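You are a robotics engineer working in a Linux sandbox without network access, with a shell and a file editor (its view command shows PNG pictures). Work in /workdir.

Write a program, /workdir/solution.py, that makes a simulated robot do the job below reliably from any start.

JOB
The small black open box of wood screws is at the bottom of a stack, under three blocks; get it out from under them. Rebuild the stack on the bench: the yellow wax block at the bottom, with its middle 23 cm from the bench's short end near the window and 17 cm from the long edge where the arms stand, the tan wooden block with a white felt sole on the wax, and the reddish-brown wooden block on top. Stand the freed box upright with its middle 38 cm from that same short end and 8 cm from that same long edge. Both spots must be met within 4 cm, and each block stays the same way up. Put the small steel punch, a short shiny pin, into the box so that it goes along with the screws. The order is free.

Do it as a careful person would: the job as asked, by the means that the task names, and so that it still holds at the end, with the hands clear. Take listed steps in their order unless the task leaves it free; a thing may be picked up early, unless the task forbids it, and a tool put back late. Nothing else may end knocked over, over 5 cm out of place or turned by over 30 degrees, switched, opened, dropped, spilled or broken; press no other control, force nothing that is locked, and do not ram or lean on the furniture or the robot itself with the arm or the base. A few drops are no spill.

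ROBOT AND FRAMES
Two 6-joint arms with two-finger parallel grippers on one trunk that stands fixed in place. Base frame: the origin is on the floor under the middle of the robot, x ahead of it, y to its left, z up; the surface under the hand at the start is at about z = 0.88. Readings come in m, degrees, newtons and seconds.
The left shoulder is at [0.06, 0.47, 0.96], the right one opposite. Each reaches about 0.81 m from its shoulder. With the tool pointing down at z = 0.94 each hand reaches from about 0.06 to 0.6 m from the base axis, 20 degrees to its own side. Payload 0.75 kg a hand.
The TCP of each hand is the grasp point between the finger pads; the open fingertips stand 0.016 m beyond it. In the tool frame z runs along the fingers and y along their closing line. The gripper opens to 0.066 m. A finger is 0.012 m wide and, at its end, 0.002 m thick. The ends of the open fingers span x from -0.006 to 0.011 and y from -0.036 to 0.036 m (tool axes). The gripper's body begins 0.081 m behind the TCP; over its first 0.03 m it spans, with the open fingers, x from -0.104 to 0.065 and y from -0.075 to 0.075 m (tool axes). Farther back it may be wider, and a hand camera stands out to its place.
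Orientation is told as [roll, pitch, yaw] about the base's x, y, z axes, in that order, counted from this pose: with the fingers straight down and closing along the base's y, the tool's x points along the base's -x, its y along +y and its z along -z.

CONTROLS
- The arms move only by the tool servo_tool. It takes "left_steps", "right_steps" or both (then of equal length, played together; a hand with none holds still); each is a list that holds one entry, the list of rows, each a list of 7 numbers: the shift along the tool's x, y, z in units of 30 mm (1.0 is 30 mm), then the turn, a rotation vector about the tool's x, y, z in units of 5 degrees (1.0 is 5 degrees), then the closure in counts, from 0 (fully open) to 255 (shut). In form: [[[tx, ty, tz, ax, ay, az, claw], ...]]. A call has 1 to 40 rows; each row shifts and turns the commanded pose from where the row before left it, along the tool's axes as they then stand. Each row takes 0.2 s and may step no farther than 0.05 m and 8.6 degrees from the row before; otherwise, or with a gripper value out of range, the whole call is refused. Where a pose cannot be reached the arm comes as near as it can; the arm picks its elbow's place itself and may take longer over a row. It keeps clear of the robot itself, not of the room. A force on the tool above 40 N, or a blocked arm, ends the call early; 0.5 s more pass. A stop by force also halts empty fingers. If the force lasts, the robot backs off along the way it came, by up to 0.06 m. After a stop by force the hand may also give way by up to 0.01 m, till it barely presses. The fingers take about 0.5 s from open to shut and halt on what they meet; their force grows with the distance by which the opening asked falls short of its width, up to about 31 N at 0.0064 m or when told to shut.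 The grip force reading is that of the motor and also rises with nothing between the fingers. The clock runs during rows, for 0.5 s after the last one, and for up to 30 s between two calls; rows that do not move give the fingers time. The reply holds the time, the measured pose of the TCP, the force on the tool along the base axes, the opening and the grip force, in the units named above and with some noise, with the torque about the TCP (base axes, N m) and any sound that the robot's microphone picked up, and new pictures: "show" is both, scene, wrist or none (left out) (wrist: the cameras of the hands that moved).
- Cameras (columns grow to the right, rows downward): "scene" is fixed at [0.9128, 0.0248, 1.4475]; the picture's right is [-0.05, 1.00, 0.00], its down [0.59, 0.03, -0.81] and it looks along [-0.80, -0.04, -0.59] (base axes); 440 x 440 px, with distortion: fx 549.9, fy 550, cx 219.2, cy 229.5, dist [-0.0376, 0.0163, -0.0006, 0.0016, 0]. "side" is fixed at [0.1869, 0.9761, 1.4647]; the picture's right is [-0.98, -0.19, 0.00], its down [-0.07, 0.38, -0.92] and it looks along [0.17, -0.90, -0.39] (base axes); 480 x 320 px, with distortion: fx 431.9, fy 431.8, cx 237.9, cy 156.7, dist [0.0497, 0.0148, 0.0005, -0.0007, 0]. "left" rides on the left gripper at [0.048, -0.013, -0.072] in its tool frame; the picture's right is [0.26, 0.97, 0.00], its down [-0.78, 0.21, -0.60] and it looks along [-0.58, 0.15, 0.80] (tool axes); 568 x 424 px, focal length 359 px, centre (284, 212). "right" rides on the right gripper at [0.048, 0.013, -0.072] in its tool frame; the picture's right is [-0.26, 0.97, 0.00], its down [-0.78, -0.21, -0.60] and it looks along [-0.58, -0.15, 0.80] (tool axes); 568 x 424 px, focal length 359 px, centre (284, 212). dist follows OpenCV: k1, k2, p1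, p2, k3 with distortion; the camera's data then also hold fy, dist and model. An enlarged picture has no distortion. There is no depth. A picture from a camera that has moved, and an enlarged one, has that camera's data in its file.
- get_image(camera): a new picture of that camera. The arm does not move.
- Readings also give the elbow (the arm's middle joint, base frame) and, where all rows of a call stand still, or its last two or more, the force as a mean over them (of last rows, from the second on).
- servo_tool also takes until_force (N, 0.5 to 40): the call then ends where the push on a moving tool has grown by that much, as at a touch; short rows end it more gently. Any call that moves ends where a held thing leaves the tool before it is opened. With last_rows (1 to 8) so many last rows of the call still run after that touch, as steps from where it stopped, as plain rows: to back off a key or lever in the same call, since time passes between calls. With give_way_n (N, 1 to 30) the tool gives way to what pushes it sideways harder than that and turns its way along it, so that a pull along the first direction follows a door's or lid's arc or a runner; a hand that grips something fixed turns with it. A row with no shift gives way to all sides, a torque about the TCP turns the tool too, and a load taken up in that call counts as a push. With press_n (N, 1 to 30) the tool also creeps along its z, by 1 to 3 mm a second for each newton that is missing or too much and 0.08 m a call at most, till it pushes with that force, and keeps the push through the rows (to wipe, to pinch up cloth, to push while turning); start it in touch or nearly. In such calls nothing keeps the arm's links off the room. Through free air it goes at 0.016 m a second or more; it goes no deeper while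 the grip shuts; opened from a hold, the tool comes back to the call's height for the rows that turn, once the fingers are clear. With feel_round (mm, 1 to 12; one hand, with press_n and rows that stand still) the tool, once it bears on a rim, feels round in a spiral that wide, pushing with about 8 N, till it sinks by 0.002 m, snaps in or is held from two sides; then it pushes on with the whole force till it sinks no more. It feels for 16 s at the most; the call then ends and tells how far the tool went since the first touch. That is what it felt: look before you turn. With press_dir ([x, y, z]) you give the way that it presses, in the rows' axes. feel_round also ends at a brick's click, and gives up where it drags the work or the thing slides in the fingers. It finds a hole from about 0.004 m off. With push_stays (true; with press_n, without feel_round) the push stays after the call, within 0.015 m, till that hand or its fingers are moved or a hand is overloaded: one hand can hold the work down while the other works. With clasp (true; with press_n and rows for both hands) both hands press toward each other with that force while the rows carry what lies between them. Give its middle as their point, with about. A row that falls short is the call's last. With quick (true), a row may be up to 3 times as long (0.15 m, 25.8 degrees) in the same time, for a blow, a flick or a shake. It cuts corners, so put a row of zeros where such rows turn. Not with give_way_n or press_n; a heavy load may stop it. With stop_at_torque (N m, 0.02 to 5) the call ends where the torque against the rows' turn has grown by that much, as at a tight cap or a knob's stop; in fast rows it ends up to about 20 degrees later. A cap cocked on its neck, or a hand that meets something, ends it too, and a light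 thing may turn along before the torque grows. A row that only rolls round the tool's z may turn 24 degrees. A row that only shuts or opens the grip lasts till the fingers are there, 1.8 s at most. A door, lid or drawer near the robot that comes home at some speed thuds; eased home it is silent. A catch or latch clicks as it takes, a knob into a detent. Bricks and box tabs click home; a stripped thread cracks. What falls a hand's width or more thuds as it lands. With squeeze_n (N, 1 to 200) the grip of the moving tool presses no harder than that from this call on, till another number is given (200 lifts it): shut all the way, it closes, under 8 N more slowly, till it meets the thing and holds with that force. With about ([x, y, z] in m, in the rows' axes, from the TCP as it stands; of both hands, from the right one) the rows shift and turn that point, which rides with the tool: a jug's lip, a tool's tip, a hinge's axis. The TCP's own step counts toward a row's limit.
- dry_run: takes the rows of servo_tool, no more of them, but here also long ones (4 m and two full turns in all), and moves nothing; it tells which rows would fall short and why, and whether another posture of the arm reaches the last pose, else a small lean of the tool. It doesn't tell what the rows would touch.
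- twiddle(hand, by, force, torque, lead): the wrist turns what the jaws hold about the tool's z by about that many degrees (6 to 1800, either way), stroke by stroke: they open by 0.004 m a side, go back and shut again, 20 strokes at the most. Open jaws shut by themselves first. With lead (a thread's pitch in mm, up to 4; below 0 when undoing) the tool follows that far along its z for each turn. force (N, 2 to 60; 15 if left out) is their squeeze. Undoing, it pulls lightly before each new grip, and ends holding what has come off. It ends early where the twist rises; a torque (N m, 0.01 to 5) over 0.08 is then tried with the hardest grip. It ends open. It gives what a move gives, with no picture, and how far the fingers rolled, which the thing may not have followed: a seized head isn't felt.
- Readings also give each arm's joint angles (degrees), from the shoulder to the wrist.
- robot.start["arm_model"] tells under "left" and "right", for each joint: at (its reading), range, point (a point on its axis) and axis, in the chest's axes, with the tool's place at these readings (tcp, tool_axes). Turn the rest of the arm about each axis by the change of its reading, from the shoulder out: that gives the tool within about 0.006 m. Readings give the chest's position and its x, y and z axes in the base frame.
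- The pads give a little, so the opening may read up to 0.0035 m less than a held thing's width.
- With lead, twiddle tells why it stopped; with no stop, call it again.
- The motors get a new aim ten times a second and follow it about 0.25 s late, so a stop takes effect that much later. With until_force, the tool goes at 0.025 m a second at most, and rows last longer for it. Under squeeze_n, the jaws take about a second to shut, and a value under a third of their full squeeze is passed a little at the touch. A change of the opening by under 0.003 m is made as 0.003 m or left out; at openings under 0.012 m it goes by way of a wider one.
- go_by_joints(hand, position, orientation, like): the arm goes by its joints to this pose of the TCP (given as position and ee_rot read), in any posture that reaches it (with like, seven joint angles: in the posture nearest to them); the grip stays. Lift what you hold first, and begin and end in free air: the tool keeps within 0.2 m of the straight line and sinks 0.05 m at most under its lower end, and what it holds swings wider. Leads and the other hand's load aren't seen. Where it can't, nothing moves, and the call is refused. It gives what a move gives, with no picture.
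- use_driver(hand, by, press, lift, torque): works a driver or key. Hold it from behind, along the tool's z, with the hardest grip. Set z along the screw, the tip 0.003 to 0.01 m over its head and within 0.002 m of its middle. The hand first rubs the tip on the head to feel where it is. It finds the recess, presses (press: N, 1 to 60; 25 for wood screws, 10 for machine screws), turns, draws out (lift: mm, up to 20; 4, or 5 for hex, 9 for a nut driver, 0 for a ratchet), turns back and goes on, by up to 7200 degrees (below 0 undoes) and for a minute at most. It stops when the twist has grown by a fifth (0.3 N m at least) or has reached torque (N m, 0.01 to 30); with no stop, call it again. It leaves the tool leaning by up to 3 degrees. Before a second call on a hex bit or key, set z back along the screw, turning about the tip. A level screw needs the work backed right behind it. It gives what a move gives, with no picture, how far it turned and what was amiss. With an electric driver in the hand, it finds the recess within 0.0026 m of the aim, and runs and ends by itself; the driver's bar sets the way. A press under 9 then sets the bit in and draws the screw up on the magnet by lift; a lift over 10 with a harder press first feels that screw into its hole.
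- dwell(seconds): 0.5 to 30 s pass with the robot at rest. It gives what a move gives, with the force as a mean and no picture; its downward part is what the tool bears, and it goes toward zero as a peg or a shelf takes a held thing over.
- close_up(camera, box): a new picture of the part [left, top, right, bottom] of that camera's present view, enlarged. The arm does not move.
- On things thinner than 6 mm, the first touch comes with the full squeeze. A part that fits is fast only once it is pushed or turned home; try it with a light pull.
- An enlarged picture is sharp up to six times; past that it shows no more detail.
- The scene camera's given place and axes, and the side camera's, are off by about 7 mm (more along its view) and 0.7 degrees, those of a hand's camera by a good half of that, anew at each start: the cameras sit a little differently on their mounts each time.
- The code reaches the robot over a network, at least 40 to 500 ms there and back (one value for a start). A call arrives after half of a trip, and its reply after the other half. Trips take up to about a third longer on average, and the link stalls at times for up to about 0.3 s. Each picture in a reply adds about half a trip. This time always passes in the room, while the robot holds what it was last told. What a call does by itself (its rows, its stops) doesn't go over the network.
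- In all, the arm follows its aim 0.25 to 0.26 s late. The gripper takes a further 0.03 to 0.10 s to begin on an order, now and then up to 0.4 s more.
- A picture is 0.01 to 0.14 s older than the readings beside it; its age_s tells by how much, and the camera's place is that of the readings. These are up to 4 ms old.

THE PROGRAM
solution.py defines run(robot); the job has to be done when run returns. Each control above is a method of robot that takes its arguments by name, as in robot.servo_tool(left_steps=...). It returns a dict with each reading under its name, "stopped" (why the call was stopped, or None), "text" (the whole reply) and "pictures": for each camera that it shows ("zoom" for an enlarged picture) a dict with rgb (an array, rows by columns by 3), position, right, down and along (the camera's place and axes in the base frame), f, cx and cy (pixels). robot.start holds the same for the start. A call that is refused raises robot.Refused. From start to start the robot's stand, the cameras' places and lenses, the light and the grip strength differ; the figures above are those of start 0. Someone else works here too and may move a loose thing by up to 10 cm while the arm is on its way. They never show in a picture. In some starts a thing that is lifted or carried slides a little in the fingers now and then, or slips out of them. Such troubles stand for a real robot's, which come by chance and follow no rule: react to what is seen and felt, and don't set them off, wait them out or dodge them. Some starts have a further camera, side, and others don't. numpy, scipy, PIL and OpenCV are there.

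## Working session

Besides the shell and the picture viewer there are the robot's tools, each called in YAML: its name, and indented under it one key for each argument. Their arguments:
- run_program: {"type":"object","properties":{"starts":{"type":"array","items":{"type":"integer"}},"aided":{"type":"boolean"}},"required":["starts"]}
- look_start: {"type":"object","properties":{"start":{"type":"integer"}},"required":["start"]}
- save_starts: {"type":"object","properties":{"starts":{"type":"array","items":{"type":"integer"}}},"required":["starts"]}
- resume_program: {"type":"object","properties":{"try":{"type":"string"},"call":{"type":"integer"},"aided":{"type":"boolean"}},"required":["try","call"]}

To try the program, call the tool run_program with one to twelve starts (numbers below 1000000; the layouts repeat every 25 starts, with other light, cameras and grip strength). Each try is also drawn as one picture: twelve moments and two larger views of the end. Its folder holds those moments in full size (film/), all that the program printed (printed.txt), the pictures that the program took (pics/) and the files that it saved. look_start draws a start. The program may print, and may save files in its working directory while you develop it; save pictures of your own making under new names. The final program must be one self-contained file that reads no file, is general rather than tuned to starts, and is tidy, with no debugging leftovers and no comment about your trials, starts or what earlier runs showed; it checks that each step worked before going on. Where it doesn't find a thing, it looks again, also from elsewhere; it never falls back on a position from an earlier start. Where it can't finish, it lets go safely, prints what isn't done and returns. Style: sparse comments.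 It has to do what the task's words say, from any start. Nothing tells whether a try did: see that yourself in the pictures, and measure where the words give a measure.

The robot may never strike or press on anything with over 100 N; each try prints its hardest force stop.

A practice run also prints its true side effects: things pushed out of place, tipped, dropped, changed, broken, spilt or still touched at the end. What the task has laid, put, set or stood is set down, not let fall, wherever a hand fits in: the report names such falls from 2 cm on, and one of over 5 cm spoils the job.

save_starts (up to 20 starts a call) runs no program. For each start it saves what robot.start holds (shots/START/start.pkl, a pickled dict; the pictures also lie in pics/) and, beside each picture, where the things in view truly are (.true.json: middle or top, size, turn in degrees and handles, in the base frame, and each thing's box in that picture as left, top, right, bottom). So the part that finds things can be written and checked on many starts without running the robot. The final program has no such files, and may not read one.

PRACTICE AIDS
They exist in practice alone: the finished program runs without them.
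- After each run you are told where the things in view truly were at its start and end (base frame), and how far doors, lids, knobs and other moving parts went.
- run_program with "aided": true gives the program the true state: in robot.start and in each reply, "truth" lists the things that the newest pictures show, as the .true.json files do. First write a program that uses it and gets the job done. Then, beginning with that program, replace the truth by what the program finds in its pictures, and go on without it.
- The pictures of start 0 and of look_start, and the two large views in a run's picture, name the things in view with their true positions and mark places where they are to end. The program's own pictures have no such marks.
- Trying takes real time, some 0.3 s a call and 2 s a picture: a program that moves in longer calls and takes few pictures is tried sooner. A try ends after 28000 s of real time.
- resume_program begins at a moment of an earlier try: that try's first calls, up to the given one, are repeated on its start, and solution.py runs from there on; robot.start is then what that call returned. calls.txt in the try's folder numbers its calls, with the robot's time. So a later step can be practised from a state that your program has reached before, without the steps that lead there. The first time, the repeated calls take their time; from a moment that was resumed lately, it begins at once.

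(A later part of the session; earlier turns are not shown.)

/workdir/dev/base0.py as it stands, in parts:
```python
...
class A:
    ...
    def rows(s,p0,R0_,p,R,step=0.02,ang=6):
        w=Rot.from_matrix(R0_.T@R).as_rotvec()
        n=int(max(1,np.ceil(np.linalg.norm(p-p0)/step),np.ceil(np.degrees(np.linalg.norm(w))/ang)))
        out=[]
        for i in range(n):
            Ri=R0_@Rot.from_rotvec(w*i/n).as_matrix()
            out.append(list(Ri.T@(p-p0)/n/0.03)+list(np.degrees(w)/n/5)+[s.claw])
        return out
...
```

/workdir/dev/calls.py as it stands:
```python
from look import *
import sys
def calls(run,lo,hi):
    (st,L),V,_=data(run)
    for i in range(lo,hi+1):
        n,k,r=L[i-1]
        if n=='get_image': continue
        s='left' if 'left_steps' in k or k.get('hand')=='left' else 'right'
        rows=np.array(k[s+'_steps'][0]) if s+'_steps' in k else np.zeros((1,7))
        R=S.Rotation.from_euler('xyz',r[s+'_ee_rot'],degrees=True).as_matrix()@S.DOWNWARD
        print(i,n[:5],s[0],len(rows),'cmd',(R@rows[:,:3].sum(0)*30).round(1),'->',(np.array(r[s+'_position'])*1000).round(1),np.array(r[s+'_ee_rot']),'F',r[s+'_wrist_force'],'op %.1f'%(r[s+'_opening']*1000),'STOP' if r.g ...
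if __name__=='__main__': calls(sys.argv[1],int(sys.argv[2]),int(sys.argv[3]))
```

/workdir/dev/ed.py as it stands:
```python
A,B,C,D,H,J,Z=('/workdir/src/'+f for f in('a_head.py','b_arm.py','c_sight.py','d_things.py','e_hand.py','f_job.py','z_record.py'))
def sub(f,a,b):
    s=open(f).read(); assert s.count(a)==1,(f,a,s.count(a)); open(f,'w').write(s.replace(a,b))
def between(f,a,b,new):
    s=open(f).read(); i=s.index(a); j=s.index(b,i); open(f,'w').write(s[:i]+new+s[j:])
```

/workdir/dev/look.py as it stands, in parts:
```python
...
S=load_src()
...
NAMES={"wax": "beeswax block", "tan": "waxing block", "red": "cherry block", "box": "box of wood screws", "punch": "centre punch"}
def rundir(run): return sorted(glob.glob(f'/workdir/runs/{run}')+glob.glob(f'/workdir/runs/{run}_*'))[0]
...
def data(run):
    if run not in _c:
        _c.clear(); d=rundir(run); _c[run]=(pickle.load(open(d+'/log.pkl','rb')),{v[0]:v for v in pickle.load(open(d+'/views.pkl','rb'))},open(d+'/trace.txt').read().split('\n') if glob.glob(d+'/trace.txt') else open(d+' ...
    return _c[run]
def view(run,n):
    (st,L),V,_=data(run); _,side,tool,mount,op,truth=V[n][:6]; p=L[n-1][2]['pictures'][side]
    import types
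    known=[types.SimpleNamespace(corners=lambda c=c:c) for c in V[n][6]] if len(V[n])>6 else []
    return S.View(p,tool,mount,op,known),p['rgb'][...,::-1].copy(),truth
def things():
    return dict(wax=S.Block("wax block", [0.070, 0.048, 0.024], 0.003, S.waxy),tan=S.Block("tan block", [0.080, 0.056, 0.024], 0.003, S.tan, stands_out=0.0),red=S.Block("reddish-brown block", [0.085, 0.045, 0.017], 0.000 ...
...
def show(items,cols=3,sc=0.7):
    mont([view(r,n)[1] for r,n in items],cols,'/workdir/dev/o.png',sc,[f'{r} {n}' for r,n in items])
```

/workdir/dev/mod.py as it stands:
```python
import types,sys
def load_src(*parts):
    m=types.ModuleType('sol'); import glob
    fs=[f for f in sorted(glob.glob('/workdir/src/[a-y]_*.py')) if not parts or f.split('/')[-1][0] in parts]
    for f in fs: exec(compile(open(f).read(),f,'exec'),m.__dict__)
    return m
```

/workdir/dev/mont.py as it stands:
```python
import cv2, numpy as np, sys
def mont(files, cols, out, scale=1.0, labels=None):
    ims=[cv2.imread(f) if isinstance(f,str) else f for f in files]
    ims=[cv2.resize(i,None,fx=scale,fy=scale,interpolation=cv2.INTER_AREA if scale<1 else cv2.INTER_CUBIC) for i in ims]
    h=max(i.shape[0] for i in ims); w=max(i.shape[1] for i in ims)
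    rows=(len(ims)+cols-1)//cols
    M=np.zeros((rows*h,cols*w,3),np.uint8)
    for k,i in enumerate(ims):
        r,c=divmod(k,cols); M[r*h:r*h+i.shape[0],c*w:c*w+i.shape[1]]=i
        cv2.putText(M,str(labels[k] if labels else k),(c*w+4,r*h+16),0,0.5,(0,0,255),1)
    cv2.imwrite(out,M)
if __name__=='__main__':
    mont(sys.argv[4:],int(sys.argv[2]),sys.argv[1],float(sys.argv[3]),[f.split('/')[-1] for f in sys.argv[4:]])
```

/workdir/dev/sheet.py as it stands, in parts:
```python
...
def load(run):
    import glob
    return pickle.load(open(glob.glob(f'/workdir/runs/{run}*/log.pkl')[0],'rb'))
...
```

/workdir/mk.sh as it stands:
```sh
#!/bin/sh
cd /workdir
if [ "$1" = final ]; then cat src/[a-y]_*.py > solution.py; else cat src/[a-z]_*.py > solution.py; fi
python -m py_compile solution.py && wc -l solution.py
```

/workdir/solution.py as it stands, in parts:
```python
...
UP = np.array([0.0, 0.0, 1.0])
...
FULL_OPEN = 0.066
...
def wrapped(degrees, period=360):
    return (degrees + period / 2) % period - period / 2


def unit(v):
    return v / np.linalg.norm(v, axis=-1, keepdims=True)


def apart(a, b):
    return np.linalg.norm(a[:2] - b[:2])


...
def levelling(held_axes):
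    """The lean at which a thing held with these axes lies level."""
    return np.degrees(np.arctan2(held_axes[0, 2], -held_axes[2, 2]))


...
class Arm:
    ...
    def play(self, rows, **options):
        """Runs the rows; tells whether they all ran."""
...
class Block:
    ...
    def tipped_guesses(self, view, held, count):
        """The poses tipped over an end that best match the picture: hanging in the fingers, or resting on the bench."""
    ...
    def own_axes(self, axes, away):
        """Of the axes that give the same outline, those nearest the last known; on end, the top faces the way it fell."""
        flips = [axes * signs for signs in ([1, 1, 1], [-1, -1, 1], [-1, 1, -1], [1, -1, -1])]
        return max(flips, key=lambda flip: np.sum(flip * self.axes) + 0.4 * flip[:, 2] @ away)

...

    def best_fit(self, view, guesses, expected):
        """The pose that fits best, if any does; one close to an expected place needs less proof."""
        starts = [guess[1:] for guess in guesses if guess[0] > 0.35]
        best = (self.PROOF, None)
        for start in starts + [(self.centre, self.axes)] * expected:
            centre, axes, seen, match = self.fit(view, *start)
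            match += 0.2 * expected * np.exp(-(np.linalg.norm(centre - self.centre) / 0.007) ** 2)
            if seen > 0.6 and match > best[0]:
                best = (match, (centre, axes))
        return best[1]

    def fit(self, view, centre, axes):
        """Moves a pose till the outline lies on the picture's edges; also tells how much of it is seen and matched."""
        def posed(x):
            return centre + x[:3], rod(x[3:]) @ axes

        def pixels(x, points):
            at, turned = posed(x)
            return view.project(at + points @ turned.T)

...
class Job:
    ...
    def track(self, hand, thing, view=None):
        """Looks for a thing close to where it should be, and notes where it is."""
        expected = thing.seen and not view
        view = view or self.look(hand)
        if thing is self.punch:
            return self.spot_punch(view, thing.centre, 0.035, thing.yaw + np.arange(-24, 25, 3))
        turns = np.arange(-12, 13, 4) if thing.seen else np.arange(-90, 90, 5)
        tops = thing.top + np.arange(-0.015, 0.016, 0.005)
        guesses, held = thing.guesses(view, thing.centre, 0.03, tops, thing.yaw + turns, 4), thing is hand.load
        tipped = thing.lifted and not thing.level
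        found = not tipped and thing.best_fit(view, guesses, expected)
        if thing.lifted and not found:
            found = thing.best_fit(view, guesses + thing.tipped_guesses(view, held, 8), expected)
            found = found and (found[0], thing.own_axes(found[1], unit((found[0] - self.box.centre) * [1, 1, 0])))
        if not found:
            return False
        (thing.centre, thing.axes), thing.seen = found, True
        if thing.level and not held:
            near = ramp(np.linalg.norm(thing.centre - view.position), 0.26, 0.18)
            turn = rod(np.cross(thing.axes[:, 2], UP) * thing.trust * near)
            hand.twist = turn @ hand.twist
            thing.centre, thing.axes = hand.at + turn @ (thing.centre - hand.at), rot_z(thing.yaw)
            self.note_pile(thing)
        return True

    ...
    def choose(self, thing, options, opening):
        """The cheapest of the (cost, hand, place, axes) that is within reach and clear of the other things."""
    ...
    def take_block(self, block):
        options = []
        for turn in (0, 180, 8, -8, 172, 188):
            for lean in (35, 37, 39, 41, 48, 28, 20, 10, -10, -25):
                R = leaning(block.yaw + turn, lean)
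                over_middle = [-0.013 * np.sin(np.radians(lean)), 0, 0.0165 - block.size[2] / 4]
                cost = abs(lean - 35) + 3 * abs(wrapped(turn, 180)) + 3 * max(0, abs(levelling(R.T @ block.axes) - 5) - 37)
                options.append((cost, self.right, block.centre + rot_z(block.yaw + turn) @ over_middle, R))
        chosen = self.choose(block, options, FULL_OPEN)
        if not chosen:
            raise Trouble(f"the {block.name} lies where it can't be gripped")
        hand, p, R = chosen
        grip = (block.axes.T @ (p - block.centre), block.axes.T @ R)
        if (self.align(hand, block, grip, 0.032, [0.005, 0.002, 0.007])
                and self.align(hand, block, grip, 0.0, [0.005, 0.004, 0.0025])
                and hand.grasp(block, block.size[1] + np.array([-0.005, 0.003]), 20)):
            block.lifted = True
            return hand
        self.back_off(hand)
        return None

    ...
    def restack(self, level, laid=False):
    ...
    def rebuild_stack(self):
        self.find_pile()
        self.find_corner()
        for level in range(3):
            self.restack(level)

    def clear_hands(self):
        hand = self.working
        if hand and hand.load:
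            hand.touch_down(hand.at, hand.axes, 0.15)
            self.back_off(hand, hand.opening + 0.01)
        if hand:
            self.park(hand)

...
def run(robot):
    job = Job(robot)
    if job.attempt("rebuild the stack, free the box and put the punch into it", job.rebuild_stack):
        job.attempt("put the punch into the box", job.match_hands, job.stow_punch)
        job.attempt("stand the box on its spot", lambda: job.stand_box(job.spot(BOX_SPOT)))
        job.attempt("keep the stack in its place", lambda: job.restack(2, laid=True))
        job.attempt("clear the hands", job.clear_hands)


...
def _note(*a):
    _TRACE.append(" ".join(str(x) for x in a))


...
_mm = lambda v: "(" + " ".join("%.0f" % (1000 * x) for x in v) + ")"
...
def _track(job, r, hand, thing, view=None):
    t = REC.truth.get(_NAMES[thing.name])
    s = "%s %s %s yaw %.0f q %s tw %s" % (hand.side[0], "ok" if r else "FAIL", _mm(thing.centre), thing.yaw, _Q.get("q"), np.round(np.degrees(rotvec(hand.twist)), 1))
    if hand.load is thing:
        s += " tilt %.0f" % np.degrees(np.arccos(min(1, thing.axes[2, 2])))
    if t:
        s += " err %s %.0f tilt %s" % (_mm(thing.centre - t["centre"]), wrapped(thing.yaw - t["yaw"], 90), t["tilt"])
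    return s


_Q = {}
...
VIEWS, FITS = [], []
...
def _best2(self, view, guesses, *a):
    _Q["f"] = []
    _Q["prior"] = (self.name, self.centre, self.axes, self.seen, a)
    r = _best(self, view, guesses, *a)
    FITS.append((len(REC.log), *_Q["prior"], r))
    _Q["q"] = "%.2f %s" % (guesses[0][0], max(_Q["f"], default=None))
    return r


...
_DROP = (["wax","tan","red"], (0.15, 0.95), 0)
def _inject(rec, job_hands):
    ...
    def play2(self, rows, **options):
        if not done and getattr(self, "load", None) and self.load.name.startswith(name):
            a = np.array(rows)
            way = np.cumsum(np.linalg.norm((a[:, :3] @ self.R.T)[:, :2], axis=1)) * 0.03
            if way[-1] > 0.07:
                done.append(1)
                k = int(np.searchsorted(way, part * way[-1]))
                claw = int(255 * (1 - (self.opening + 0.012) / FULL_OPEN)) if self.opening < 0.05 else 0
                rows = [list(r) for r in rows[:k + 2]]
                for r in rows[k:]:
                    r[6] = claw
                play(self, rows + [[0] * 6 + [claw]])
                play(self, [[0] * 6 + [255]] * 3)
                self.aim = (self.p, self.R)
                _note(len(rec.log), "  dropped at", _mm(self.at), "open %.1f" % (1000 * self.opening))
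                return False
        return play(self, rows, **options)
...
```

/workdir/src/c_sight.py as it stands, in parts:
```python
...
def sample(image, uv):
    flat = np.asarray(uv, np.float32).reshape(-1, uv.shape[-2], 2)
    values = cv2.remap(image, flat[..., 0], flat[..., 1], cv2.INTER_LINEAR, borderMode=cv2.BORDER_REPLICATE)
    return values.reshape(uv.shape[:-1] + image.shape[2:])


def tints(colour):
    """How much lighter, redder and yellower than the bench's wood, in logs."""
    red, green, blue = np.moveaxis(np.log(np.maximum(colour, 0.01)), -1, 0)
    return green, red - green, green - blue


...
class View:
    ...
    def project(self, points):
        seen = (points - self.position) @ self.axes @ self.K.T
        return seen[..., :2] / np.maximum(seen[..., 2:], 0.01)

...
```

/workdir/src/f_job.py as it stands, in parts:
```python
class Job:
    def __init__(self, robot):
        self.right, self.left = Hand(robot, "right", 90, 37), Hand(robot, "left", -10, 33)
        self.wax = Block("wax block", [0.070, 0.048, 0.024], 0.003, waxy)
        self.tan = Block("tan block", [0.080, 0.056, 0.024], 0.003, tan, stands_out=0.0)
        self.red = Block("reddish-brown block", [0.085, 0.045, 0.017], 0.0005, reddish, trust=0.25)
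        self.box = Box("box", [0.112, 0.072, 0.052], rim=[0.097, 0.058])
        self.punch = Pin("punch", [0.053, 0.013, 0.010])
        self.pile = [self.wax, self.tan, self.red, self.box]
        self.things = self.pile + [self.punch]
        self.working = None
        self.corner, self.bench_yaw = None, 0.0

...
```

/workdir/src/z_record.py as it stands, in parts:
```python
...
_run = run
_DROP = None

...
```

View /workdir/dev/o.png

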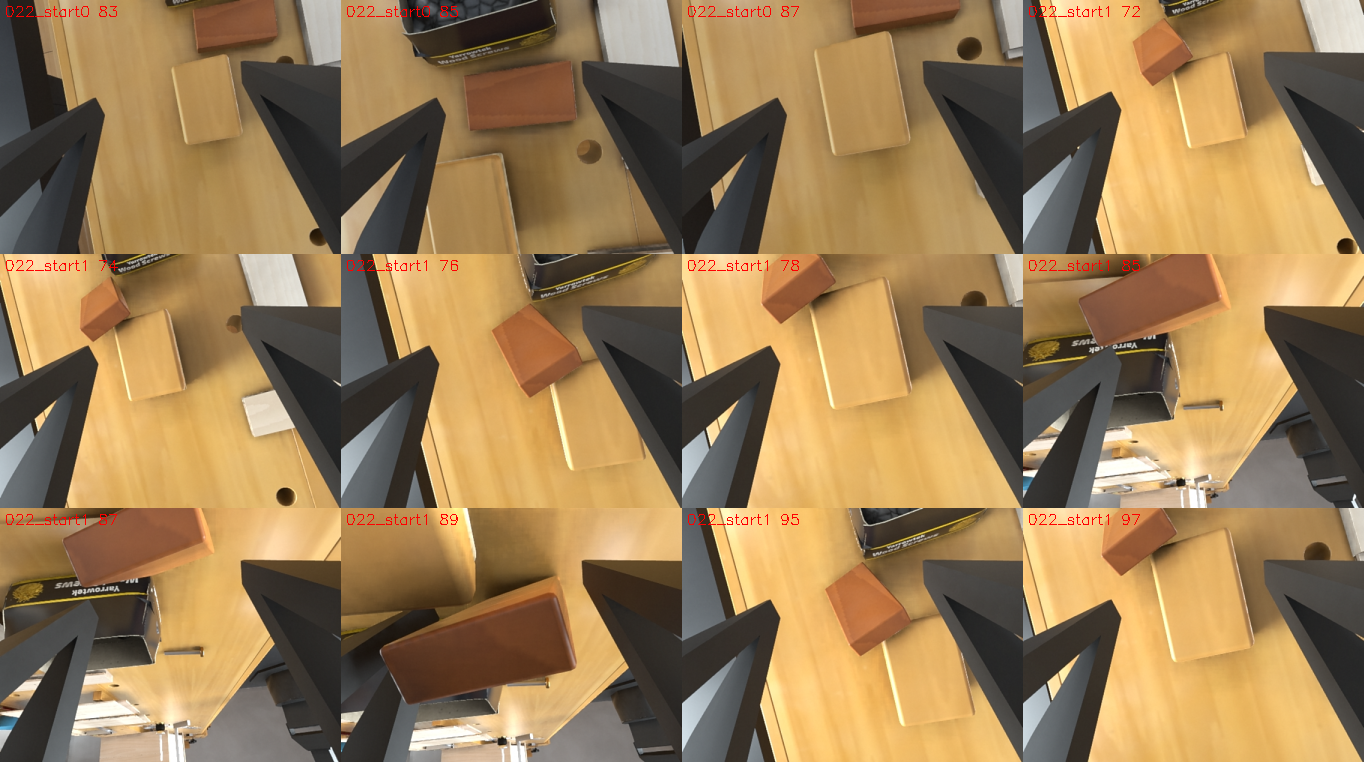

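```bash
cd /workdir/dev && python calls.py 022_start1 103 109; python - <<'E'
from look import *
(st,L),V,_=data('022_start1')
print(L[105][2]['text'][:420]); print(np.array(L[105][1]['right_steps'][0]).round(2)[:14])
show([('022_start1',n) for n in (102,104,112)],3,0.7)
E
```

```text
103 servo r 5 cmd [ -2.5  -1.1 -48.2] -> [364.2 -53.8 931.4] [ -0.8 -25.9 104.4] F [2.7, 3.1, 6.8] op 66.0 
105 servo r 3 cmd [0. 0. 0.] -> [364.7 -53.7 929.7] [ -0.8 -26.2 104.3] F [6.3, 3.7, 9.5] op 44.2 
106 servo r 14 cmd [ 34.  -69.1  95.8] -> [376.6 -79.  995. ] [ -1.  -30.2  99.5] F [-7.3, -6.8, -4.1] op 0.0 STOP
107 servo r 3 cmd [0. 0. 0.] -> [376.8 -79.1 994.9] [ -1.1 -30.1  99.5] F [3.6, 2.2, 1.0] op 66.0 
108 servo r 8 cmd [-1.4 -1.7 95. ] -> [ 376.9  -80.1 1075.3] [ -2.5 -30.9 100.2] F [-0.7, -2.0, -9.4] op 66.0 
109 servo r 4 cmd [ 1.3  0.8 43.9] -> [ 373.8  -82.4 1138.6] [ -3.7 -31.6 100.7] F [-16.9, -15.9, -14.1] op 66.0 
time: 201.2
left_position: [0.2855, 0.2873, 1.1208]
left_ee_rot: [-1.2, -1.3, -0.1]
left_wrist_force: [-0.1, 0.5, 0.6]
left_torque: [0.01, 0.0, 0.06]
left_opening: 0.066
left_grip_force: 0.1
left_joint angles: [39.0, -13.2, 0.0, 92.7, 0.1, 98.8, 38.8]
left_elbow: [0.0522, 0.477, 1.2662]
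right_position: [0.3766, -0.079, 0.995]
right_ee_rot: [-1.0, -30.2, 99.5]
right_wrist_force: [-7.3, -6.8, -4.1]
right_torque: [0.28,
[[ -0.63  -0.1   -1.19   0.43  -0.27  -0.25 255.  ]
 [ -0.25  -0.01  -0.5    0.     0.    -0.   255.  ]
 [ -0.25  -0.01  -0.5    0.     0.    -0.   255.  ]
 [ -0.24  -0.01  -0.5    0.     0.    -0.   255.  ]
 [  0.36  -0.01   0.02   0.1   -0.26   0.35 255.  ]
 [  0.26  -0.08  -0.14   0.19  -0.22   0.28 255.  ]
 [  0.26  -0.09  -0.14   0.19  -0.22   0.28 255.  ]
 [  0.25  -0.1   -0.14   0.19  -0.22   0.28 255.  ]
 [  0.25  -0.11  -0.15   0.19  -0.22   0.27 255.  ]
 [  0.24  -0.11  -0.15   0.19  -0.22   0.27 255.  ]
 [  0.21  -0.12  -0.18   0.19  -0.22   0.27 255.  ]
 [  0.06  -0.07  -0.42   0.07  -0.19   0.34 255.  ]
 [  0.     0.     0.     0.     0.     0.   255.  ]
 [  0.     0.     0.     0.     0.     0.   255.  ]]
```

View /workdir/dev/o.png

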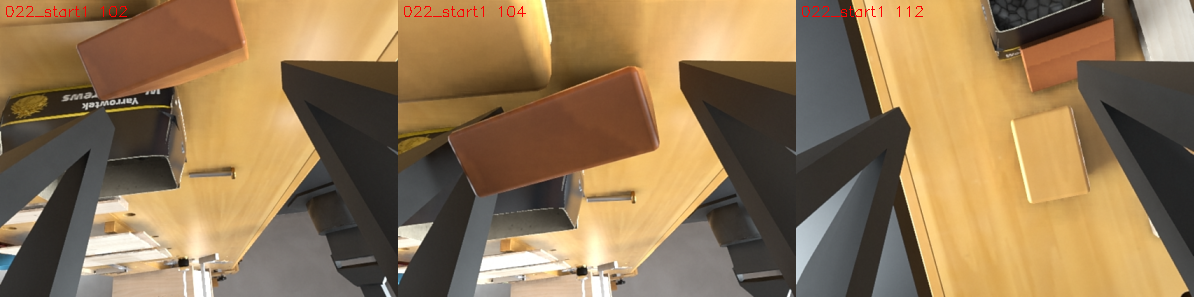

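```bash
cd /workdir/dev && cat > e4.py <<'E'
from ed import *
between(D,'    def best_fit','    def fit(self','''    def best_fit(self, view, guesses, expected):
        """The (match, centre, axes) that fits best; a pose close to an expected place counts for more."""
        starts = [guess[1:] for guess in guesses if guess[0] > 0.35]
        best = (0.0, None, None)
        for start in starts + [(self.centre, self.axes)] * expected:
            centre, axes, seen, match = self.fit(view, *start)
            match += 0.2 * expected * np.exp(-(np.linalg.norm(centre - self.centre) / 0.007) ** 2)
            if seen > 0.6 and match > best[0]:
                best = (match, centre, axes)
        return best

''')
between(J,'        tipped = thing.lifted','        if thing.level and not held','''        match, centre, axes = thing.best_fit(view, guesses, expected)
        if thing.lifted and (match < 0.7 or not thing.level):
            match, centre, axes = thing.best_fit(view, guesses + thing.tipped_guesses(view, held, 8), expected)
        if match < thing.PROOF:
            return False
        if thing.lifted:
            axes = thing.own_axes(axes, unit((centre - self.box.centre) * [1, 1, 0]))
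        thing.centre, thing.axes, thing.seen = centre, axes, True
''')
between(J,'                over_middle = [','        chosen = self.choose(block, options, FULL_OPEN)','''                p = block.centre - R @ [0 if block.level else 0.005, 0, 0.014] + UP * (0.005 - block.size[2] / 4)
                tilt_left = max(0, abs(levelling(R.T @ block.axes) - 5) - 37)
                options.append((abs(lean - 35) + 3 * abs(wrapped(turn, 180)) + 3 * tilt_left, self.right, p, R))
''')
between(J,'        for level in range(3):\n            self.restack(level)','    def clear_hands','''        try:
            for level in range(3):
                self.restack(level)
        except Trouble:
            # With the box free the work goes on; the stack is taken up again once the box is out of the way.
            if not self.red.lifted or apart(self.red.centre, self.box.centre) < 0.045:
                raise
            self.clear_hands()

''')
sub(J,'"keep the stack in its place"','"rebuild the stack"')
sub(Z,'''    FITS.append((len(REC.log), *_Q["prior"], r))''','''    FITS.append((len(REC.log), *_Q["prior"], r[1:] if r[0] >= self.PROOF else None))''')
sub(Z,'''    if hand.load is thing:
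''','''    if hand.load is thing or not thing.level:
''')
sub(Z,'''np.arccos(min(1, thing.axes[2, 2])))''','''np.arccos(np.clip(thing.axes[2, 2], -1, 1)))''')
sub(Z,'''                claw = int(255 * (1 - (self.opening + 0.012) / FULL_OPEN)) if self.opening < 0.05 else 0
''','''                claw = int(255 * (1 - (self.opening + 0.012) / FULL_OPEN)) if self.opening < 0.05 else 0
                if len(_DROP) > 3:
                    play(self, [list(r) for r in rows[:k]] + [[0] * 6 + [255]])
                    play(self, [[0] * 6 + [255]] * 3, squeeze_n=_DROP[3])
                    play(self, [[0, 0, 0.3, 0, 0, 0, 255], [0, 0, -0.3, 0, 0, 0, 255]] * 2 + [[0] * 6 + [255]])
                    play(self, [[0] * 6 + [255]] * 3, squeeze_n=20)
                    _note(len(rec.log), "  dropped (loosened) at", _mm(self.at), "open %.1f" % (1000 * self.opening))
                    return play(self, rows[k:], **options)
''')
E
python e4.py; cd ..; ./mk.sh; sed -i 's/^_DROP = None/_DROP = (["wax","tan"], (0.25, 0.6), 0)/' solution.py; grep -n "^_DROP" solution.py
```

```text
1401 solution.py
1342:_DROP = (["wax","tan"], (0.25, 0.6), 0)
```

run_program:
  starts: [0,1,2,3,4,5]
  aided: true

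```text
start 0: the program ran to its end; ended at 342 s after 182 calls; force stops 0; side effects: none; picture: runs/023_start0/film.png
truly, at the start (base frame, m): beeswax block middle [0.48, 0.03, 0.985], turned -90.0 degrees; assembly end top [0.625, 0.295, 0.88], turned -90.0 degrees; waxing block middle [0.48, 0.03, 0.961], turned -90.0 degrees; cherry block middle [0.48, 0.03, 0.94], turned -90.0 degrees; box of wood screws middle [0.48, 0.03, 0.906], turned 0.0 degrees; centre punch middle [0.404, 0.15, 0.885], turned -90.0 degrees; near stile middle [0.59, 0.008, 0.885], turned 180.0 degrees
truly, at the end (base frame, m): beeswax block middle [0.448, -0.124, 0.892], turned -91.0 degrees; assembly end top [0.625, 0.295, 0.88], turned -90.0 degrees; waxing block middle [0.45, -0.123, 0.916], turned 88.0 degrees; cherry block middle [0.454, -0.122, 0.936], turned -92.0 degrees; box of wood screws middle [0.357, 0.026, 0.906], turned 0.0 degrees; centre punch middle [0.355, 0.025, 0.888], turned -93.0 degrees; back panel insert middle [0.655, 0.415, 0.9], turned -1.0 degrees
inject tan 0.38
calls 181 t=341 fails at ; 51   dropped at (459 -64 981) open 0.0
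wax (3 -9) tan (2 1 24) red (4 1 20) box (2 -9) punch (-2 -1 -18)

start 1: the program ran to its end; ended at 222 s after 131 calls; force stops 0; side effects: wax pad tipped; picture: runs/023_start1/film.png
truly, at the start (base frame, m): beeswax block middle [0.43, 0.03, 0.985], turned -90.0 degrees; assembly end top [0.575, 0.295, 0.88], turned -90.0 degrees; waxing block middle [0.43, 0.03, 0.961], turned -90.0 degrees; cherry block middle [0.43, 0.03, 0.94], turned -90.0 degrees; box of wood screws middle [0.43, 0.03, 0.906], turned 0.0 degrees; centre punch middle [0.354, 0.15, 0.885], turned -90.0 degrees; near stile middle [0.54, 0.008, 0.885], turned 180.0 degrees
truly, at the end (base frame, m): beeswax block middle [0.396, -0.115, 0.892], turned -93.0 degrees; assembly end top [0.575, 0.295, 0.88], turned -90.0 degrees; waxing block middle [0.47, -0.104, 0.892], turned 172.0 degrees; cherry block middle [0.43, 0.03, 0.94], turned -91.0 degrees; box of wood screws middle [0.43, 0.03, 0.906], turned 0.0 degrees; centre punch middle [0.354, 0.15, 0.885], turned -90.0 degrees; back panel insert middle [0.605, 0.415, 0.9], turned -1.0 degrees; drying sticker middle [0.535, 0.515, 0.889], turned -90.0 degrees; back panel insert middle [0.621, 0.403, 0.903], turned 2.0 degrees; near stile middle [0.548, 0.028, 0.885], turned -177.0 degrees
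inject tan 0.32
Not done: rebuild the stack, free the box and put the punch into it (it found no way there; nothing moved).
calls 130 t=222 fails at 45; 40   dropped at (414 -52 986) open 55.1; !![41 t=81.3] stopped in row 8 (right hand): the held thing left th; 45 t=87 > search tan block; !![65 t=125.3] stopped in row 5 (right hand): the held thing left t; [refused] go_by_joints it found no way there; nothing moved
wax (1 0) tan (74 11 0) red (-40 134 48) box (125 -5) punch (-76 120 -21)

start 2: the program ran to its end; ended at 308 s after 184 calls; force stops 0; side effects: none; picture: runs/023_start2/film.png
truly, at the start (base frame, m): beeswax block middle [0.43, -0.02, 0.985], turned -90.0 degrees; assembly end top [0.575, 0.245, 0.88], turned -90.0 degrees; waxing block middle [0.43, -0.02, 0.961], turned -90.0 degrees; cherry block middle [0.43, -0.02, 0.94], turned -90.0 degrees; box of wood screws middle [0.43, -0.02, 0.906], turned 0.0 degrees; centre punch middle [0.354, 0.1, 0.885], turned -90.0 degrees; near stile middle [0.54, -0.042, 0.885], turned 180.0 degrees
truly, at the end (base frame, m): beeswax block middle [0.396, -0.169, 0.892], turned -93.0 degrees; assembly end top [0.575, 0.245, 0.88], turned -90.0 degrees; waxing block middle [0.394, -0.166, 0.916], turned -94.0 degrees; cherry block middle [0.398, -0.166, 0.936], turned -95.0 degrees; box of wood screws middle [0.296, -0.019, 0.906], turned 1.0 degrees; centre punch middle [0.293, -0.017, 0.888], turned -90.0 degrees; drying sticker middle [0.535, 0.465, 0.889], turned -90.0 degrees; back panel insert middle [0.605, 0.365, 0.9], turned -1.0 degrees; back panel insert middle [0.621, 0.353, 0.903], turned 2.0 degrees; near stile middle [0.54, -0.042, 0.885], turned 180.0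 degrees
inject tan 0.29
calls 183 t=308 fails at 49; 44   dropped at (416 -85 977) open 55.5
wax (1 -4) tan (-2 3 24) red (4 0 20) box (-9 -4) punch (-3 2 -18)

start 3: the program ran to its end; ended at 428 s after 280 calls; force stops 0; side effects: none; picture: runs/023_start3/film.png
truly, at the start (base frame, m): beeswax block middle [0.48, 0.03, 0.985], turned -90.0 degrees; assembly end top [0.625, 0.295, 0.88], turned -90.0 degrees; waxing block middle [0.48, 0.03, 0.961], turned -90.0 degrees; cherry block middle [0.48, 0.03, 0.94], turned -90.0 degrees; box of wood screws middle [0.48, 0.03, 0.906], turned 0.0 degrees; centre punch middle [0.404, 0.15, 0.885], turned -90.0 degrees; near stile middle [0.59, 0.008, 0.885], turned 180.0 degrees
truly, at the end (base frame, m): beeswax block middle [0.449, -0.127, 0.892], turned -90.0 degrees; assembly end top [0.625, 0.295, 0.88], turned -90.0 degrees; waxing block middle [0.453, -0.125, 0.916], turned -91.0 degrees; cherry block middle [0.453, -0.123, 0.936], turned -92.0 degrees; box of wood screws middle [0.363, 0.015, 0.906], turned -1.0 degrees; centre punch middle [0.384, 0.103, 0.885], turned 144.0 degrees; drying sticker middle [0.585, 0.515, 0.889], turned -90.0 degrees; back panel insert middle [0.655, 0.415, 0.9], turned -1.0 degrees
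inject tan 0.58
Not done: put the punch into the box (the box won't stay on its spot).
calls 279 t=428 fails at 50,52,52,52,121; 46   dropped at (456 -76 977) open 0.0; 50 t=82 > search tan block
wax (4 -12) tan (4 2 24) red (0 2 20) box (8 -20) punch (21 88 -21)

start 4: the program ran to its end; ended at 219 s after 105 calls; force stops 0; side effects: wax block tipped; wax block was dropped, not set down; beeswax block was let fall 9 cm into its place; picture: runs/023_start4/film.png
truly, at the start (base frame, m): beeswax block middle [0.43, 0.03, 0.985], turned -90.0 degrees; assembly end top [0.575, 0.295, 0.88], turned -90.0 degrees; waxing block middle [0.43, 0.03, 0.961], turned -90.0 degrees; cherry block middle [0.43, 0.03, 0.94], turned -90.0 degrees; box of wood screws middle [0.43, 0.03, 0.906], turned 0.0 degrees; centre punch middle [0.354, 0.15, 0.885], turned -90.0 degrees; near stile middle [0.54, 0.008, 0.885], turned 180.0 degrees; back panel insert middle [0.605, 0.415, 0.9], turned -1.0 degrees; back panel insert middle [0.621, 0.403, 0.903], turned 2.0 degrees
truly, at the end (base frame, m): beeswax block middle [0.343, -0.037, 0.904], turned -10.0 degrees; assembly end top [0.575, 0.295, 0.88], turned -90.0 degrees; waxing block middle [0.43, 0.03, 0.961], turned -90.0 degrees; cherry block middle [0.43, 0.03, 0.94], turned -90.0 degrees; box of wood screws middle [0.43, 0.03, 0.906], turned 0.0 degrees; centre punch middle [0.354, 0.15, 0.885], turned -90.0 degrees; back panel insert middle [0.605, 0.415, 0.9], turned -1.0 degrees; drying sticker middle [0.535, 0.515, 0.889], turned -90.0 degrees; back panel insert middle [0.621, 0.403, 0.903], turned 2.0 degrees; near stile middle [0.54, 0.008, 0.885], turned 180.0 degrees
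inject wax 0.51
Not done: rebuild the stack, free the box and put the punch into it (the wax block won't stay in its place).
calls 104 t=218 fails at ; 25   dropped at (407 -68 1001) open 0.8
wax (-52 78) tan (87 67 57) red (0 0 -21) box (125 -5) punch (-76 120 -21)

start 5: the program ran to its end; ended at 107 s after 50 calls; force stops 0; side effects: wax block tipped; wax block was dropped, not set down; beeswax block was let fall 5 cm into its place; picture: runs/023_start5/film.png
truly, at the start (base frame, m): beeswax block middle [0.48, -0.02, 0.985], turned -90.0 degrees; assembly end top [0.625, 0.245, 0.88], turned -90.0 degrees; waxing block middle [0.48, -0.02, 0.961], turned -90.0 degrees; cherry block middle [0.48, -0.02, 0.94], turned -90.0 degrees; box of wood screws middle [0.48, -0.02, 0.906], turned 0.0 degrees; centre punch middle [0.404, 0.1, 0.885], turned -90.0 degrees; near stile middle [0.59, -0.042, 0.885], turned 180.0 degrees
truly, at the end (base frame, m): beeswax block middle [0.489, -0.099, 0.915], turned -93.0 degrees; assembly end top [0.625, 0.245, 0.88], turned -90.0 degrees; waxing block middle [0.479, -0.019, 0.961], turned -90.0 degrees; cherry block middle [0.48, -0.02, 0.94], turned -90.0 degrees; box of wood screws middle [0.48, -0.02, 0.906], turned 0.0 degrees; centre punch middle [0.404, 0.1, 0.885], turned -90.0 degrees; drying sticker middle [0.585, 0.465, 0.889], turned -90.0 degrees; back panel insert middle [0.655, 0.365, 0.9], turned -1.0 degrees; back panel insert middle [0.671, 0.353, 0.903], turned 2.0 degrees
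inject wax 0.25
Not done: rebuild the stack, free the box and put the punch into it (the wax block lies where it can't be gripped).
calls 49 t=106 fails at 3,3,3,3,3,3,3,3,3,30; 26   dropped at (467 -79 1013) open 0.0; 30 t=67 > search wax block; !![44 t=92.7] stopped in row 7 (right hand): the held thing left th
wax (44 66) tan (-10 80 46) red (1 -1 -21) box (125 -5) punch (-76 120 -21)
```

```bash
cd /workdir && c() { cut -c1-165 | sed 's/ tw \[[^]]*\]//; s/reddish-brown/red/; s/ block//'; }; sed -n '/dropped/,$p' runs/023_start1/trace.txt | c | head -42; echo ----3; sed -n '/stow_punch/,$p' runs/023_start3/trace.txt | c | head -40; echo ----4; sed -n '/dropped/,$p' runs/023_start4/trace.txt | c | head -14; echo ----5;  sed -n '/dropped/,$p' runs/023_start5/trace.txt | c | head -24
```

```text
40   dropped at (414 -52 986) open 55.1
   !![41 t=81.3] stopped in row 8 (right hand): the held thing left the tool; the commanded pose is now the measured one ['stopped in row 8 (right hand): the held th
45   track tan r FAIL (404 -80 981) yaw -89 q 0.43 (0.54, 0.93) err (-70 25 89) 9 tilt 180
45 t=87 > search tan
47   track tan r ok (479 -105 891) yaw -184 q 0.70 (0.92, 0.79) err (5 -0 -1) 4 tilt 180
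47   scan tan True 0.70 (0.92, 0.79)
49   track tan r ok (474 -105 899) yaw -185 q 0.96 (0.93, 1.0) err (0 0 7) 3 tilt 180
49 t=98 > restack 
51   track wax r ok (396 -115 895) yaw -269 q 0.82 (0.81, 1.0) err (-0 0 3) 4 tilt 0
53   swing  True (466 -106 1056)
58   track tan r ok (474 -111 893) yaw -186 q 0.94 (0.93, 1.0) err (-0 -6 1) 2 tilt 180
61   track tan r ok (473 -110 892) yaw -186 q 0.96 (0.92, 1.0) err (-1 -5 0) 2 tilt 180
61   align tan True h=0.032 at (466 -111 935) lean 36
63   track tan r ok (475 -109 893) yaw -186 q 0.74 (0.87, 0.76) err (1 -4 1) 2 tilt 180
63   align tan True h=0.000 at (468 -109 901) lean 36
64   grasp tan True 55.4 at (468 -109 901)
   !![65 t=125.3] stopped in row 5 (right hand): the held thing left the tool; the commanded pose is now the measured one ['stopped in row 5 (right hand): the held t
69   swing  True (476 -128 1081)
71   track tan r ok (477 -99 900) yaw -183 q 0.54 (0.91, 1.0) err (4 6 8) 4 tilt 180
71 t=137 > restack 
73   track wax r ok (398 -112 897) yaw -269 q 0.82 (0.79, 1.0) err (2 3 5) 4 tilt 0
75   swing  True (468 -100 1055)
79   track tan r ok (474 -110 892) yaw -184 q 0.87 (0.93, 0.91) err (1 -5 0) 3 tilt 180
82   track tan r ok (474 -109 893) yaw -184 q 0.96 (0.92, 1.0) err (1 -4 1) 3 tilt 180
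82   align tan True h=0.032 at (466 -109 933) lean 35
84   track tan r ok (474 -109 893) yaw -185 q 0.75 (0.87, 0.8) err (1 -4 1) 2 tilt 180
84   align tan True h=0.000 at (466 -107 905) lean 35
85   grasp tan True 55.4 at (466 -107 903)
   [refused] go_by_joints it found no way there; nothing moved
87 t=164 > clear_hands 
124   touch_down  False (0 -1 -146) open 55.4
129   swing  True (295 -281 1103)
true corner (225 -345)
----3
107 t=178 > stow_punch 
107 t=178 > search punch
109   scan punch False 0.06
111   scan punch False 0.05
114   scan punch False 0.06
116   scan punch False 0.12
119   scan punch True 0.72
121   track punch l FAIL (409 174 885) yaw -186 q 0.01 err (25 71 0) 30 tilt 86
121 t=210 > search punch
123   scan punch True 0.72
125   track punch l ok (379 110 885) yaw 48 q 0.73 err (-5 7 0) -6 tilt 86
125 t=215 > stand_box 
127   track box l ok (478 40 909) yaw -4 q 0.86 (0.71, 1.0) err (-2 10 3) -4 tilt 0
130   track box l ok (470 36 911) yaw -6 q 0.69 (0.73, 0.75) err (-10 6 5) -6 tilt 0
132   track box l ok (471 35 912) yaw -6 q 0.74 (0.74, 0.78) err (-9 5 6) -6 tilt 0
132   align box True h=0.040 at (468 69 967) lean 42
135   grasp box True 2.8 at (468 69 928)
145   touch_down  True (2 -2 -5) open 2.8
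150   track box l ok (425 206 910) yaw -5 q 0.69 (0.74, 0.8) err (-0 7 4) -6 tilt 0
152   track box l ok (415 204 910) yaw -6 q 0.72 (0.7, 0.77) err (-10 5 4) -7 tilt 0
154   track box l ok (416 203 911) yaw -6 q 0.73 (0.74, 0.77) err (-9 4 5) -7 tilt 0
154   align box True h=0.040 at (414 239 970) lean 43
157   grasp box True 2.8 at (414 237 929)
165   touch_down  True (2 -1 -1) open 2.8
170   track box l ok (425 207 910) yaw -5 q 0.69 (0.74, 0.82) err (-0 8 4) -6 tilt 0
172   track box l ok (415 205 910) yaw -6 q 0.70 (0.72, 0.74) err (-10 6 4) -7 tilt 0
174   track box l ok (416 204 911) yaw -6 q 0.74 (0.74, 0.77) err (-9 5 5) -7 tilt 0
174   align box True h=0.040 at (414 239 969) lean 42
177   grasp box True 2.8 at (414 238 928)
186   touch_down  True (2 -1 -1) open 2.8
191   track box l ok (426 207 910) yaw -5 q 0.69 (0.74, 0.81) err (0 8 4) -5 tilt 0
193   track box l ok (416 205 910) yaw -6 q 0.72 (0.71, 0.77) err (-10 6 4) -6 tilt 0
195   track box l ok (416 203 911) yaw -6 q 0.74 (0.74, 0.78) err (-10 4 5) -6 tilt 0
195   align box True h=0.040 at (415 240 966) lean 43
198   grasp box True 2.8 at (415 238 928)
206   touch_down  True (2 -1 -2) open 2.8
211   track box l ok (425 208 910) yaw -5 q 0.70 (0.74, 0.83) err (-1 8 4) -5 tilt 0
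213   track box l ok (416 206 910) yaw -6 q 0.70 (0.73, 0.75) err (-10 6 4) -6 tilt 0
215   track box l ok (417 205 911) yaw -6 q 0.75 (0.74, 0.78) err (-9 5 5) -6 tilt 0
215   align box True h=0.040 at (414 242 968) lean 42
----4
25   dropped at (407 -68 1001) open 0.8
29   track wax r ok (358 -43 911) yaw 79 q 0.07 (0.6, 1.0) tilt 93 err (15 -6 7) -1 tilt 90
32   track wax r ok (358 -44 918) yaw 78 q 0.18 (0.69, 1.0) tilt 105 err (15 -7 14) -2 tilt 90
34   track wax r ok (354 -44 919) yaw 78 q 0.20 (0.56, 0.98) tilt 105 err (11 -7 15) -2 tilt 90
37   track wax r ok (352 -43 918) yaw 78 q 0.19 (0.56, 0.88) tilt 104 err (9 -6 14) -2 tilt 90
37   align wax True h=0.032 at (351 -56 953) lean 60
38   align wax False h=0.000 at (356 -51 946) lean 63
42   track wax r ok (357 -40 910) yaw 78 q 0.13 (0.72, 1.0) tilt 101 err (14 -3 6) -2 tilt 90
45   track wax r ok (359 -42 915) yaw 78 q 0.17 (0.68, 1.0) tilt 105 err (16 -5 11) -2 tilt 90
47   track wax r ok (358 -46 922) yaw 78 q 0.19 (0.66, 1.0) tilt 105 err (15 -9 18) -2 tilt 90
49   track wax r ok (358 -48 924) yaw 79 q 0.20 (0.68, 1.0) tilt 103 err (15 -11 20) -1 tilt 90
49   align wax True h=0.032 at (356 -61 957) lean 52
50   align wax False h=0.000 at (358 -59 943) lean 53
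54   track wax r ok (358 -40 916) yaw 78 q 0.15 (0.72, 1.0) tilt 102 err (15 -3 12) -2 tilt 90
----5
26   dropped at (467 -79 1013) open 0.0
30   track wax r FAIL (468 -70 1002) yaw 89 q 0.64 (0.54, 1.0) err (-8 -31 17) -2 tilt 0
30 t=67 > search wax
32   track wax r ok (474 -32 985) yaw -270 q 0.83 (0.82, 1.0) err (-2 7 -0) -1 tilt 0
32   scan wax True 0.83 (0.82, 1.0)
34   track wax r ok (474 -34 986) yaw 90 q 0.83 (0.78, 1.0) err (-2 5 1) -1 tilt 0
38   track wax r ok (475 -33 984) yaw -270 q 0.83 (0.77, 1.0) err (-1 6 -1) -1 tilt 0
38   align wax True h=0.032 at (474 -41 1029) lean 36
40   track wax r ok (474 -33 984) yaw -270 q 0.81 (0.71, 1.0) err (-2 6 -1) -1 tilt 0
42   track wax r ok (474 -33 984) yaw -270 q 0.79 (0.7, 1.0) err (-2 6 -1) -1 tilt 0
42   align wax True h=0.000 at (475 -40 995) lean 35
43   grasp wax True 47.4 at (474 -40 994)
   !![44 t=92.7] stopped in row 7 (right hand): the held thing left the tool; the commanded pose is now the measured one ['stopped in row 7 (right hand): the held th
48   track wax r ok (486 -97 914) yaw 85 q 0.14 (0.79, 0.89) tilt 90 err (-3 2 -1) -2 tilt 90
48 t=99 > clear_hands 
true corner (275 -395)
```

```bash
cd /workdir/dev && python calls.py 023_start5 22 27;  python calls.py 023_start5 41 45; python calls.py 023_start1 62 66; python calls.py 023_start1 85 86; python - <<'E'
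from look import *
(st,L),V,_=data('023_start5')
for i in (23,24,43,44): print(i,L[i-1][2]['right_grip_force'],L[i-1][2]['time'],{k:v for k,v in L[i-1][1].items() if 'steps' not in k})
(st,L),V,_=data('023_start1')
for i in (64,65,85): print(i,L[i-1][2]['right_grip_force'],L[i-1][2]['time'])
print(L[85][2]['right_joint angles'],L[86][1],L[86][2])
show([('023_start5',n) for n in (42,48)]+[('023_start1',n) for n in (49,63)]+[('023_start4',n) for n in (32,37)],3,0.7)
E
```

```text
22 servo r 2 cmd [-3.3  1.4  2.4] -> [477.7 -22.1 994.6] [  2.2  38.5 -89.1] F [23.1, 16.8, 3.7] op 66.0 
24 servo r 3 cmd [0. 0. 0.] -> [477.2 -23.  994.8] [  2.5  38.4 -88.7] F [6.4, 5.8, 0.0] op 47.3 
25 servo r 6 cmd [-10.5 -56.   13.6] -> [ 466.8  -77.7 1011.2] [  2.8  38.8 -88.1] F [20.8, 13.8, 4.0] op 59.3 
26 servo r 3 cmd [0. 0. 0.] -> [ 467.3  -79.  1012.7] [  3.   38.8 -88.1] F [11.8, 8.0, -0.1] op 0.0 
27 servo r 3 cmd [0. 0. 0.] -> [ 467.1  -79.  1012.6] [  3.1  38.8 -87.9] F [19.5, 11.7, 4.1] op 66.0 
41 servo r 2 cmd [-2.5 -2.3 20.5] -> [474.7 -39.5 994.7] [  3.   35.2 -87.9] F [22.6, 16.5, 4.3] op 66.0 
43 servo r 3 cmd [0. 0. 0.] -> [473.9 -40.2 994.5] [  3.   35.2 -88. ] F [19.4, 14.3, 2.6] op 47.4 
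44 servo r 17 cmd [ -29.8 -143.9  -57.3] -> [ 458.4 -108.9 1011.8] [  3.7  35.8 -88.1] F [-0.5, -1.6, 0.0] op 6.3 STOP
45 servo r 3 cmd [0. 0. 0.] -> [ 458.4 -109.4 1011.5] [  3.9  35.6 -87.7] F [-2.6, -2.7, -1.8] op 66.0 
62 servo r 6 cmd [ -4.1  -0.1 -44.9] -> [ 468.1 -108.6  901.4] [  1.6  34.6 175.4] F [1.8, 2.1, 6.0] op 65.8 
64 servo r 3 cmd [0. 0. 0.] -> [ 468.2 -109.   900.7] [  1.7  34.7 175.5] F [-0.5, 0.4, 5.8] op 55.4 
65 servo r 11 cmd [  6.5   7.9 169.2] -> [ 468.8 -108.8  969.8] [  2.   34.6 175.8] F [0.2, -0.6, 0.2] op 9.4 STOP
66 servo r 3 cmd [0. 0. 0.] -> [ 468.6 -109.8  969.8] [  2.2  34.6 175.6] F [-5.1, -7.0, -2.5] op 66.0 
85 servo r 3 cmd [0. 0. 0.] -> [ 466.  -107.2  903. ] [  2.   33.8 176.6] F [-3.2, -5.1, 3.5] op 55.4 
86 servo r 10 cmd [  5.8   6.1 163.4] -> [ 465.7 -107.  1060.7] [  2.   33.5 176.4] F [-13.7, -19.6, -11.2] op 55.4 Traceback (most recent call last):
  File "<stdin>", line 3, in <module>
KeyError: 'right_grip_force'
```

View /workdir/dev/o.png

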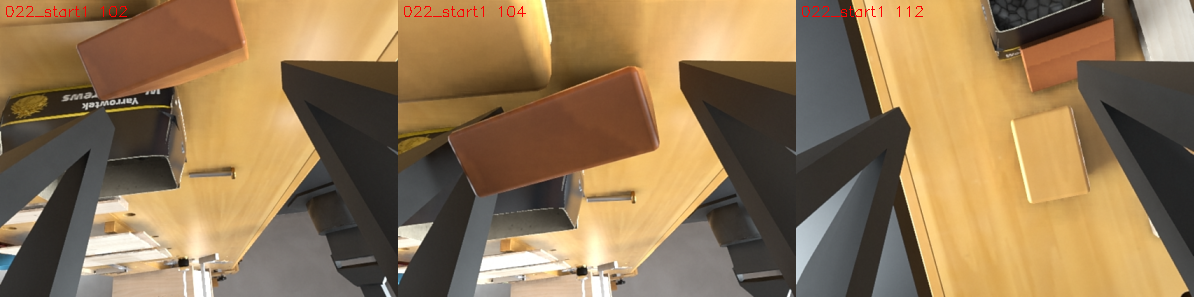

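```bash
cd /workdir/dev && python - <<'E'
from look import *
(st,L),V,_=data('023_start1')
print(L[85][2]['right_joint angles'],L[86][1],L[86][2]); print(np.array(st['arm_model']['right']['range']).T)
show([('023_start5',n) for n in (42,48)]+[('023_start1',n) for n in (49,63)]+[('023_start4',n) for n in (32,37)],3,0.7)
E
cat > t_felt.py <<'E'
from look import *
import sys
from multiprocessing import Pool
def one(run):
    cv2.setNumThreads(1)
    (st,L),V,_=data(run); out=[]; th=things()['tan']
    for n,name,c,A,seen,exp,res in pickle.load(open(rundir(run)+'/fits.pkl','rb')):
        if name!='tan block' or res is None: continue
        v,im,t=view(run,n); c,A=res
        pts=np.array([[x,y,1] for x in np.linspace(-.8,.8,7) for y in np.linspace(-.8,.8,5)])*th.size/2
        uv=v.project(c+pts*[1,1,np.sign(A[2,2])]@A.T); f=S.sample(v.free,uv)>0
        l,r,y=S.tints(S.sample(v.colour,uv)[f])
        out.append((run,n,t[NAMES['tan']]['tilt'],np.median(y),np.percentile(y,10),np.median(l)))
    return out
if __name__=='__main__':
    runs=sorted({d.split('/')[-2] for d in glob.glob('/workdir/runs/*/fits.pkl')})
    R=sum(Pool(2).map(one,runs),[])
    a=np.array([r[3:] for r in R if r[2]<10]); print(len(a),np.percentile(a,[0,1,10,50,100],axis=0))
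    for r in R:
        if r[2]>60: print(r[:3],np.round(r[3:],2))
E
python t_felt.py
```

```text
[51.8, 24.9, 0.0, 61.3, -29.2, 76.8, -121.5] {'hand': 'right', 'position': [np.float64(0.3975679815982575), np.float64(-0.12017847605706583), np.float64(1.0635463303919332)], 'orientation': [np.float64(-1.9007435283900673), np.float64(33.28961948402018), np.float64(-90.12992807866623)], 'like': [np.float64(34.95420243331057), np.float64(11.818532584210772), np.float64(0.0), np.float64(80.32322409384932), np.float64(29.62859169970116), np.float64(71.36556829501382), np.float64(118.95734749698511)]} {'refused': 'it found no way there; nothing moved'}
[[-175. -104.    0.    2. -175. -105. -175.]
 [ 175.   70.    0.  178.  175.  126.  175.]]
354 [[-0.07  -0.1   -0.34 ]
 [-0.008 -0.031 -0.299]
 [ 0.004 -0.017 -0.208]
 [ 0.028  0.009 -0.075]
 [ 0.083  0.052  0.089]]
('019_start0', 62, 90) [ 0.03 -0.42 -0.02]
('019_start0', 82, 90) [-0.1  -0.14 -0.26]
('019_start0', 86, 90) [-0.12 -0.14 -0.12]
('023_start0', 55, 90) [-0.41 -0.42  0.17]
('023_start0', 61, 90) [ 0.07 -0.08 -0.05]
('023_start0', 61, 90) [ 0.07 -0.08 -0.05]
('023_start0', 63, 90) [0.04 0.03 0.17]
('023_start0', 63, 90) [0.04 0.03 0.17]
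('023_start1', 47, 180) [-0.48 -0.48  0.19]
('023_start1', 49, 180) [-0.48 -0.49  0.27]
('023_start1', 58, 180) [-0.47 -0.47  0.3 ]
('023_start1', 61, 180) [-0.46 -0.46  0.3 ]
('023_start1', 63, 180) [-0.36 -0.36  0.27]
('023_start1', 71, 180) [-0.48 -0.48  0.21]
('023_start1', 79, 180) [-0.47 -0.47  0.3 ]
('023_start1', 82, 180) [-0.46 -0.47  0.29]
('023_start1', 84, 180) [-0.38 -0.39  0.24]
```

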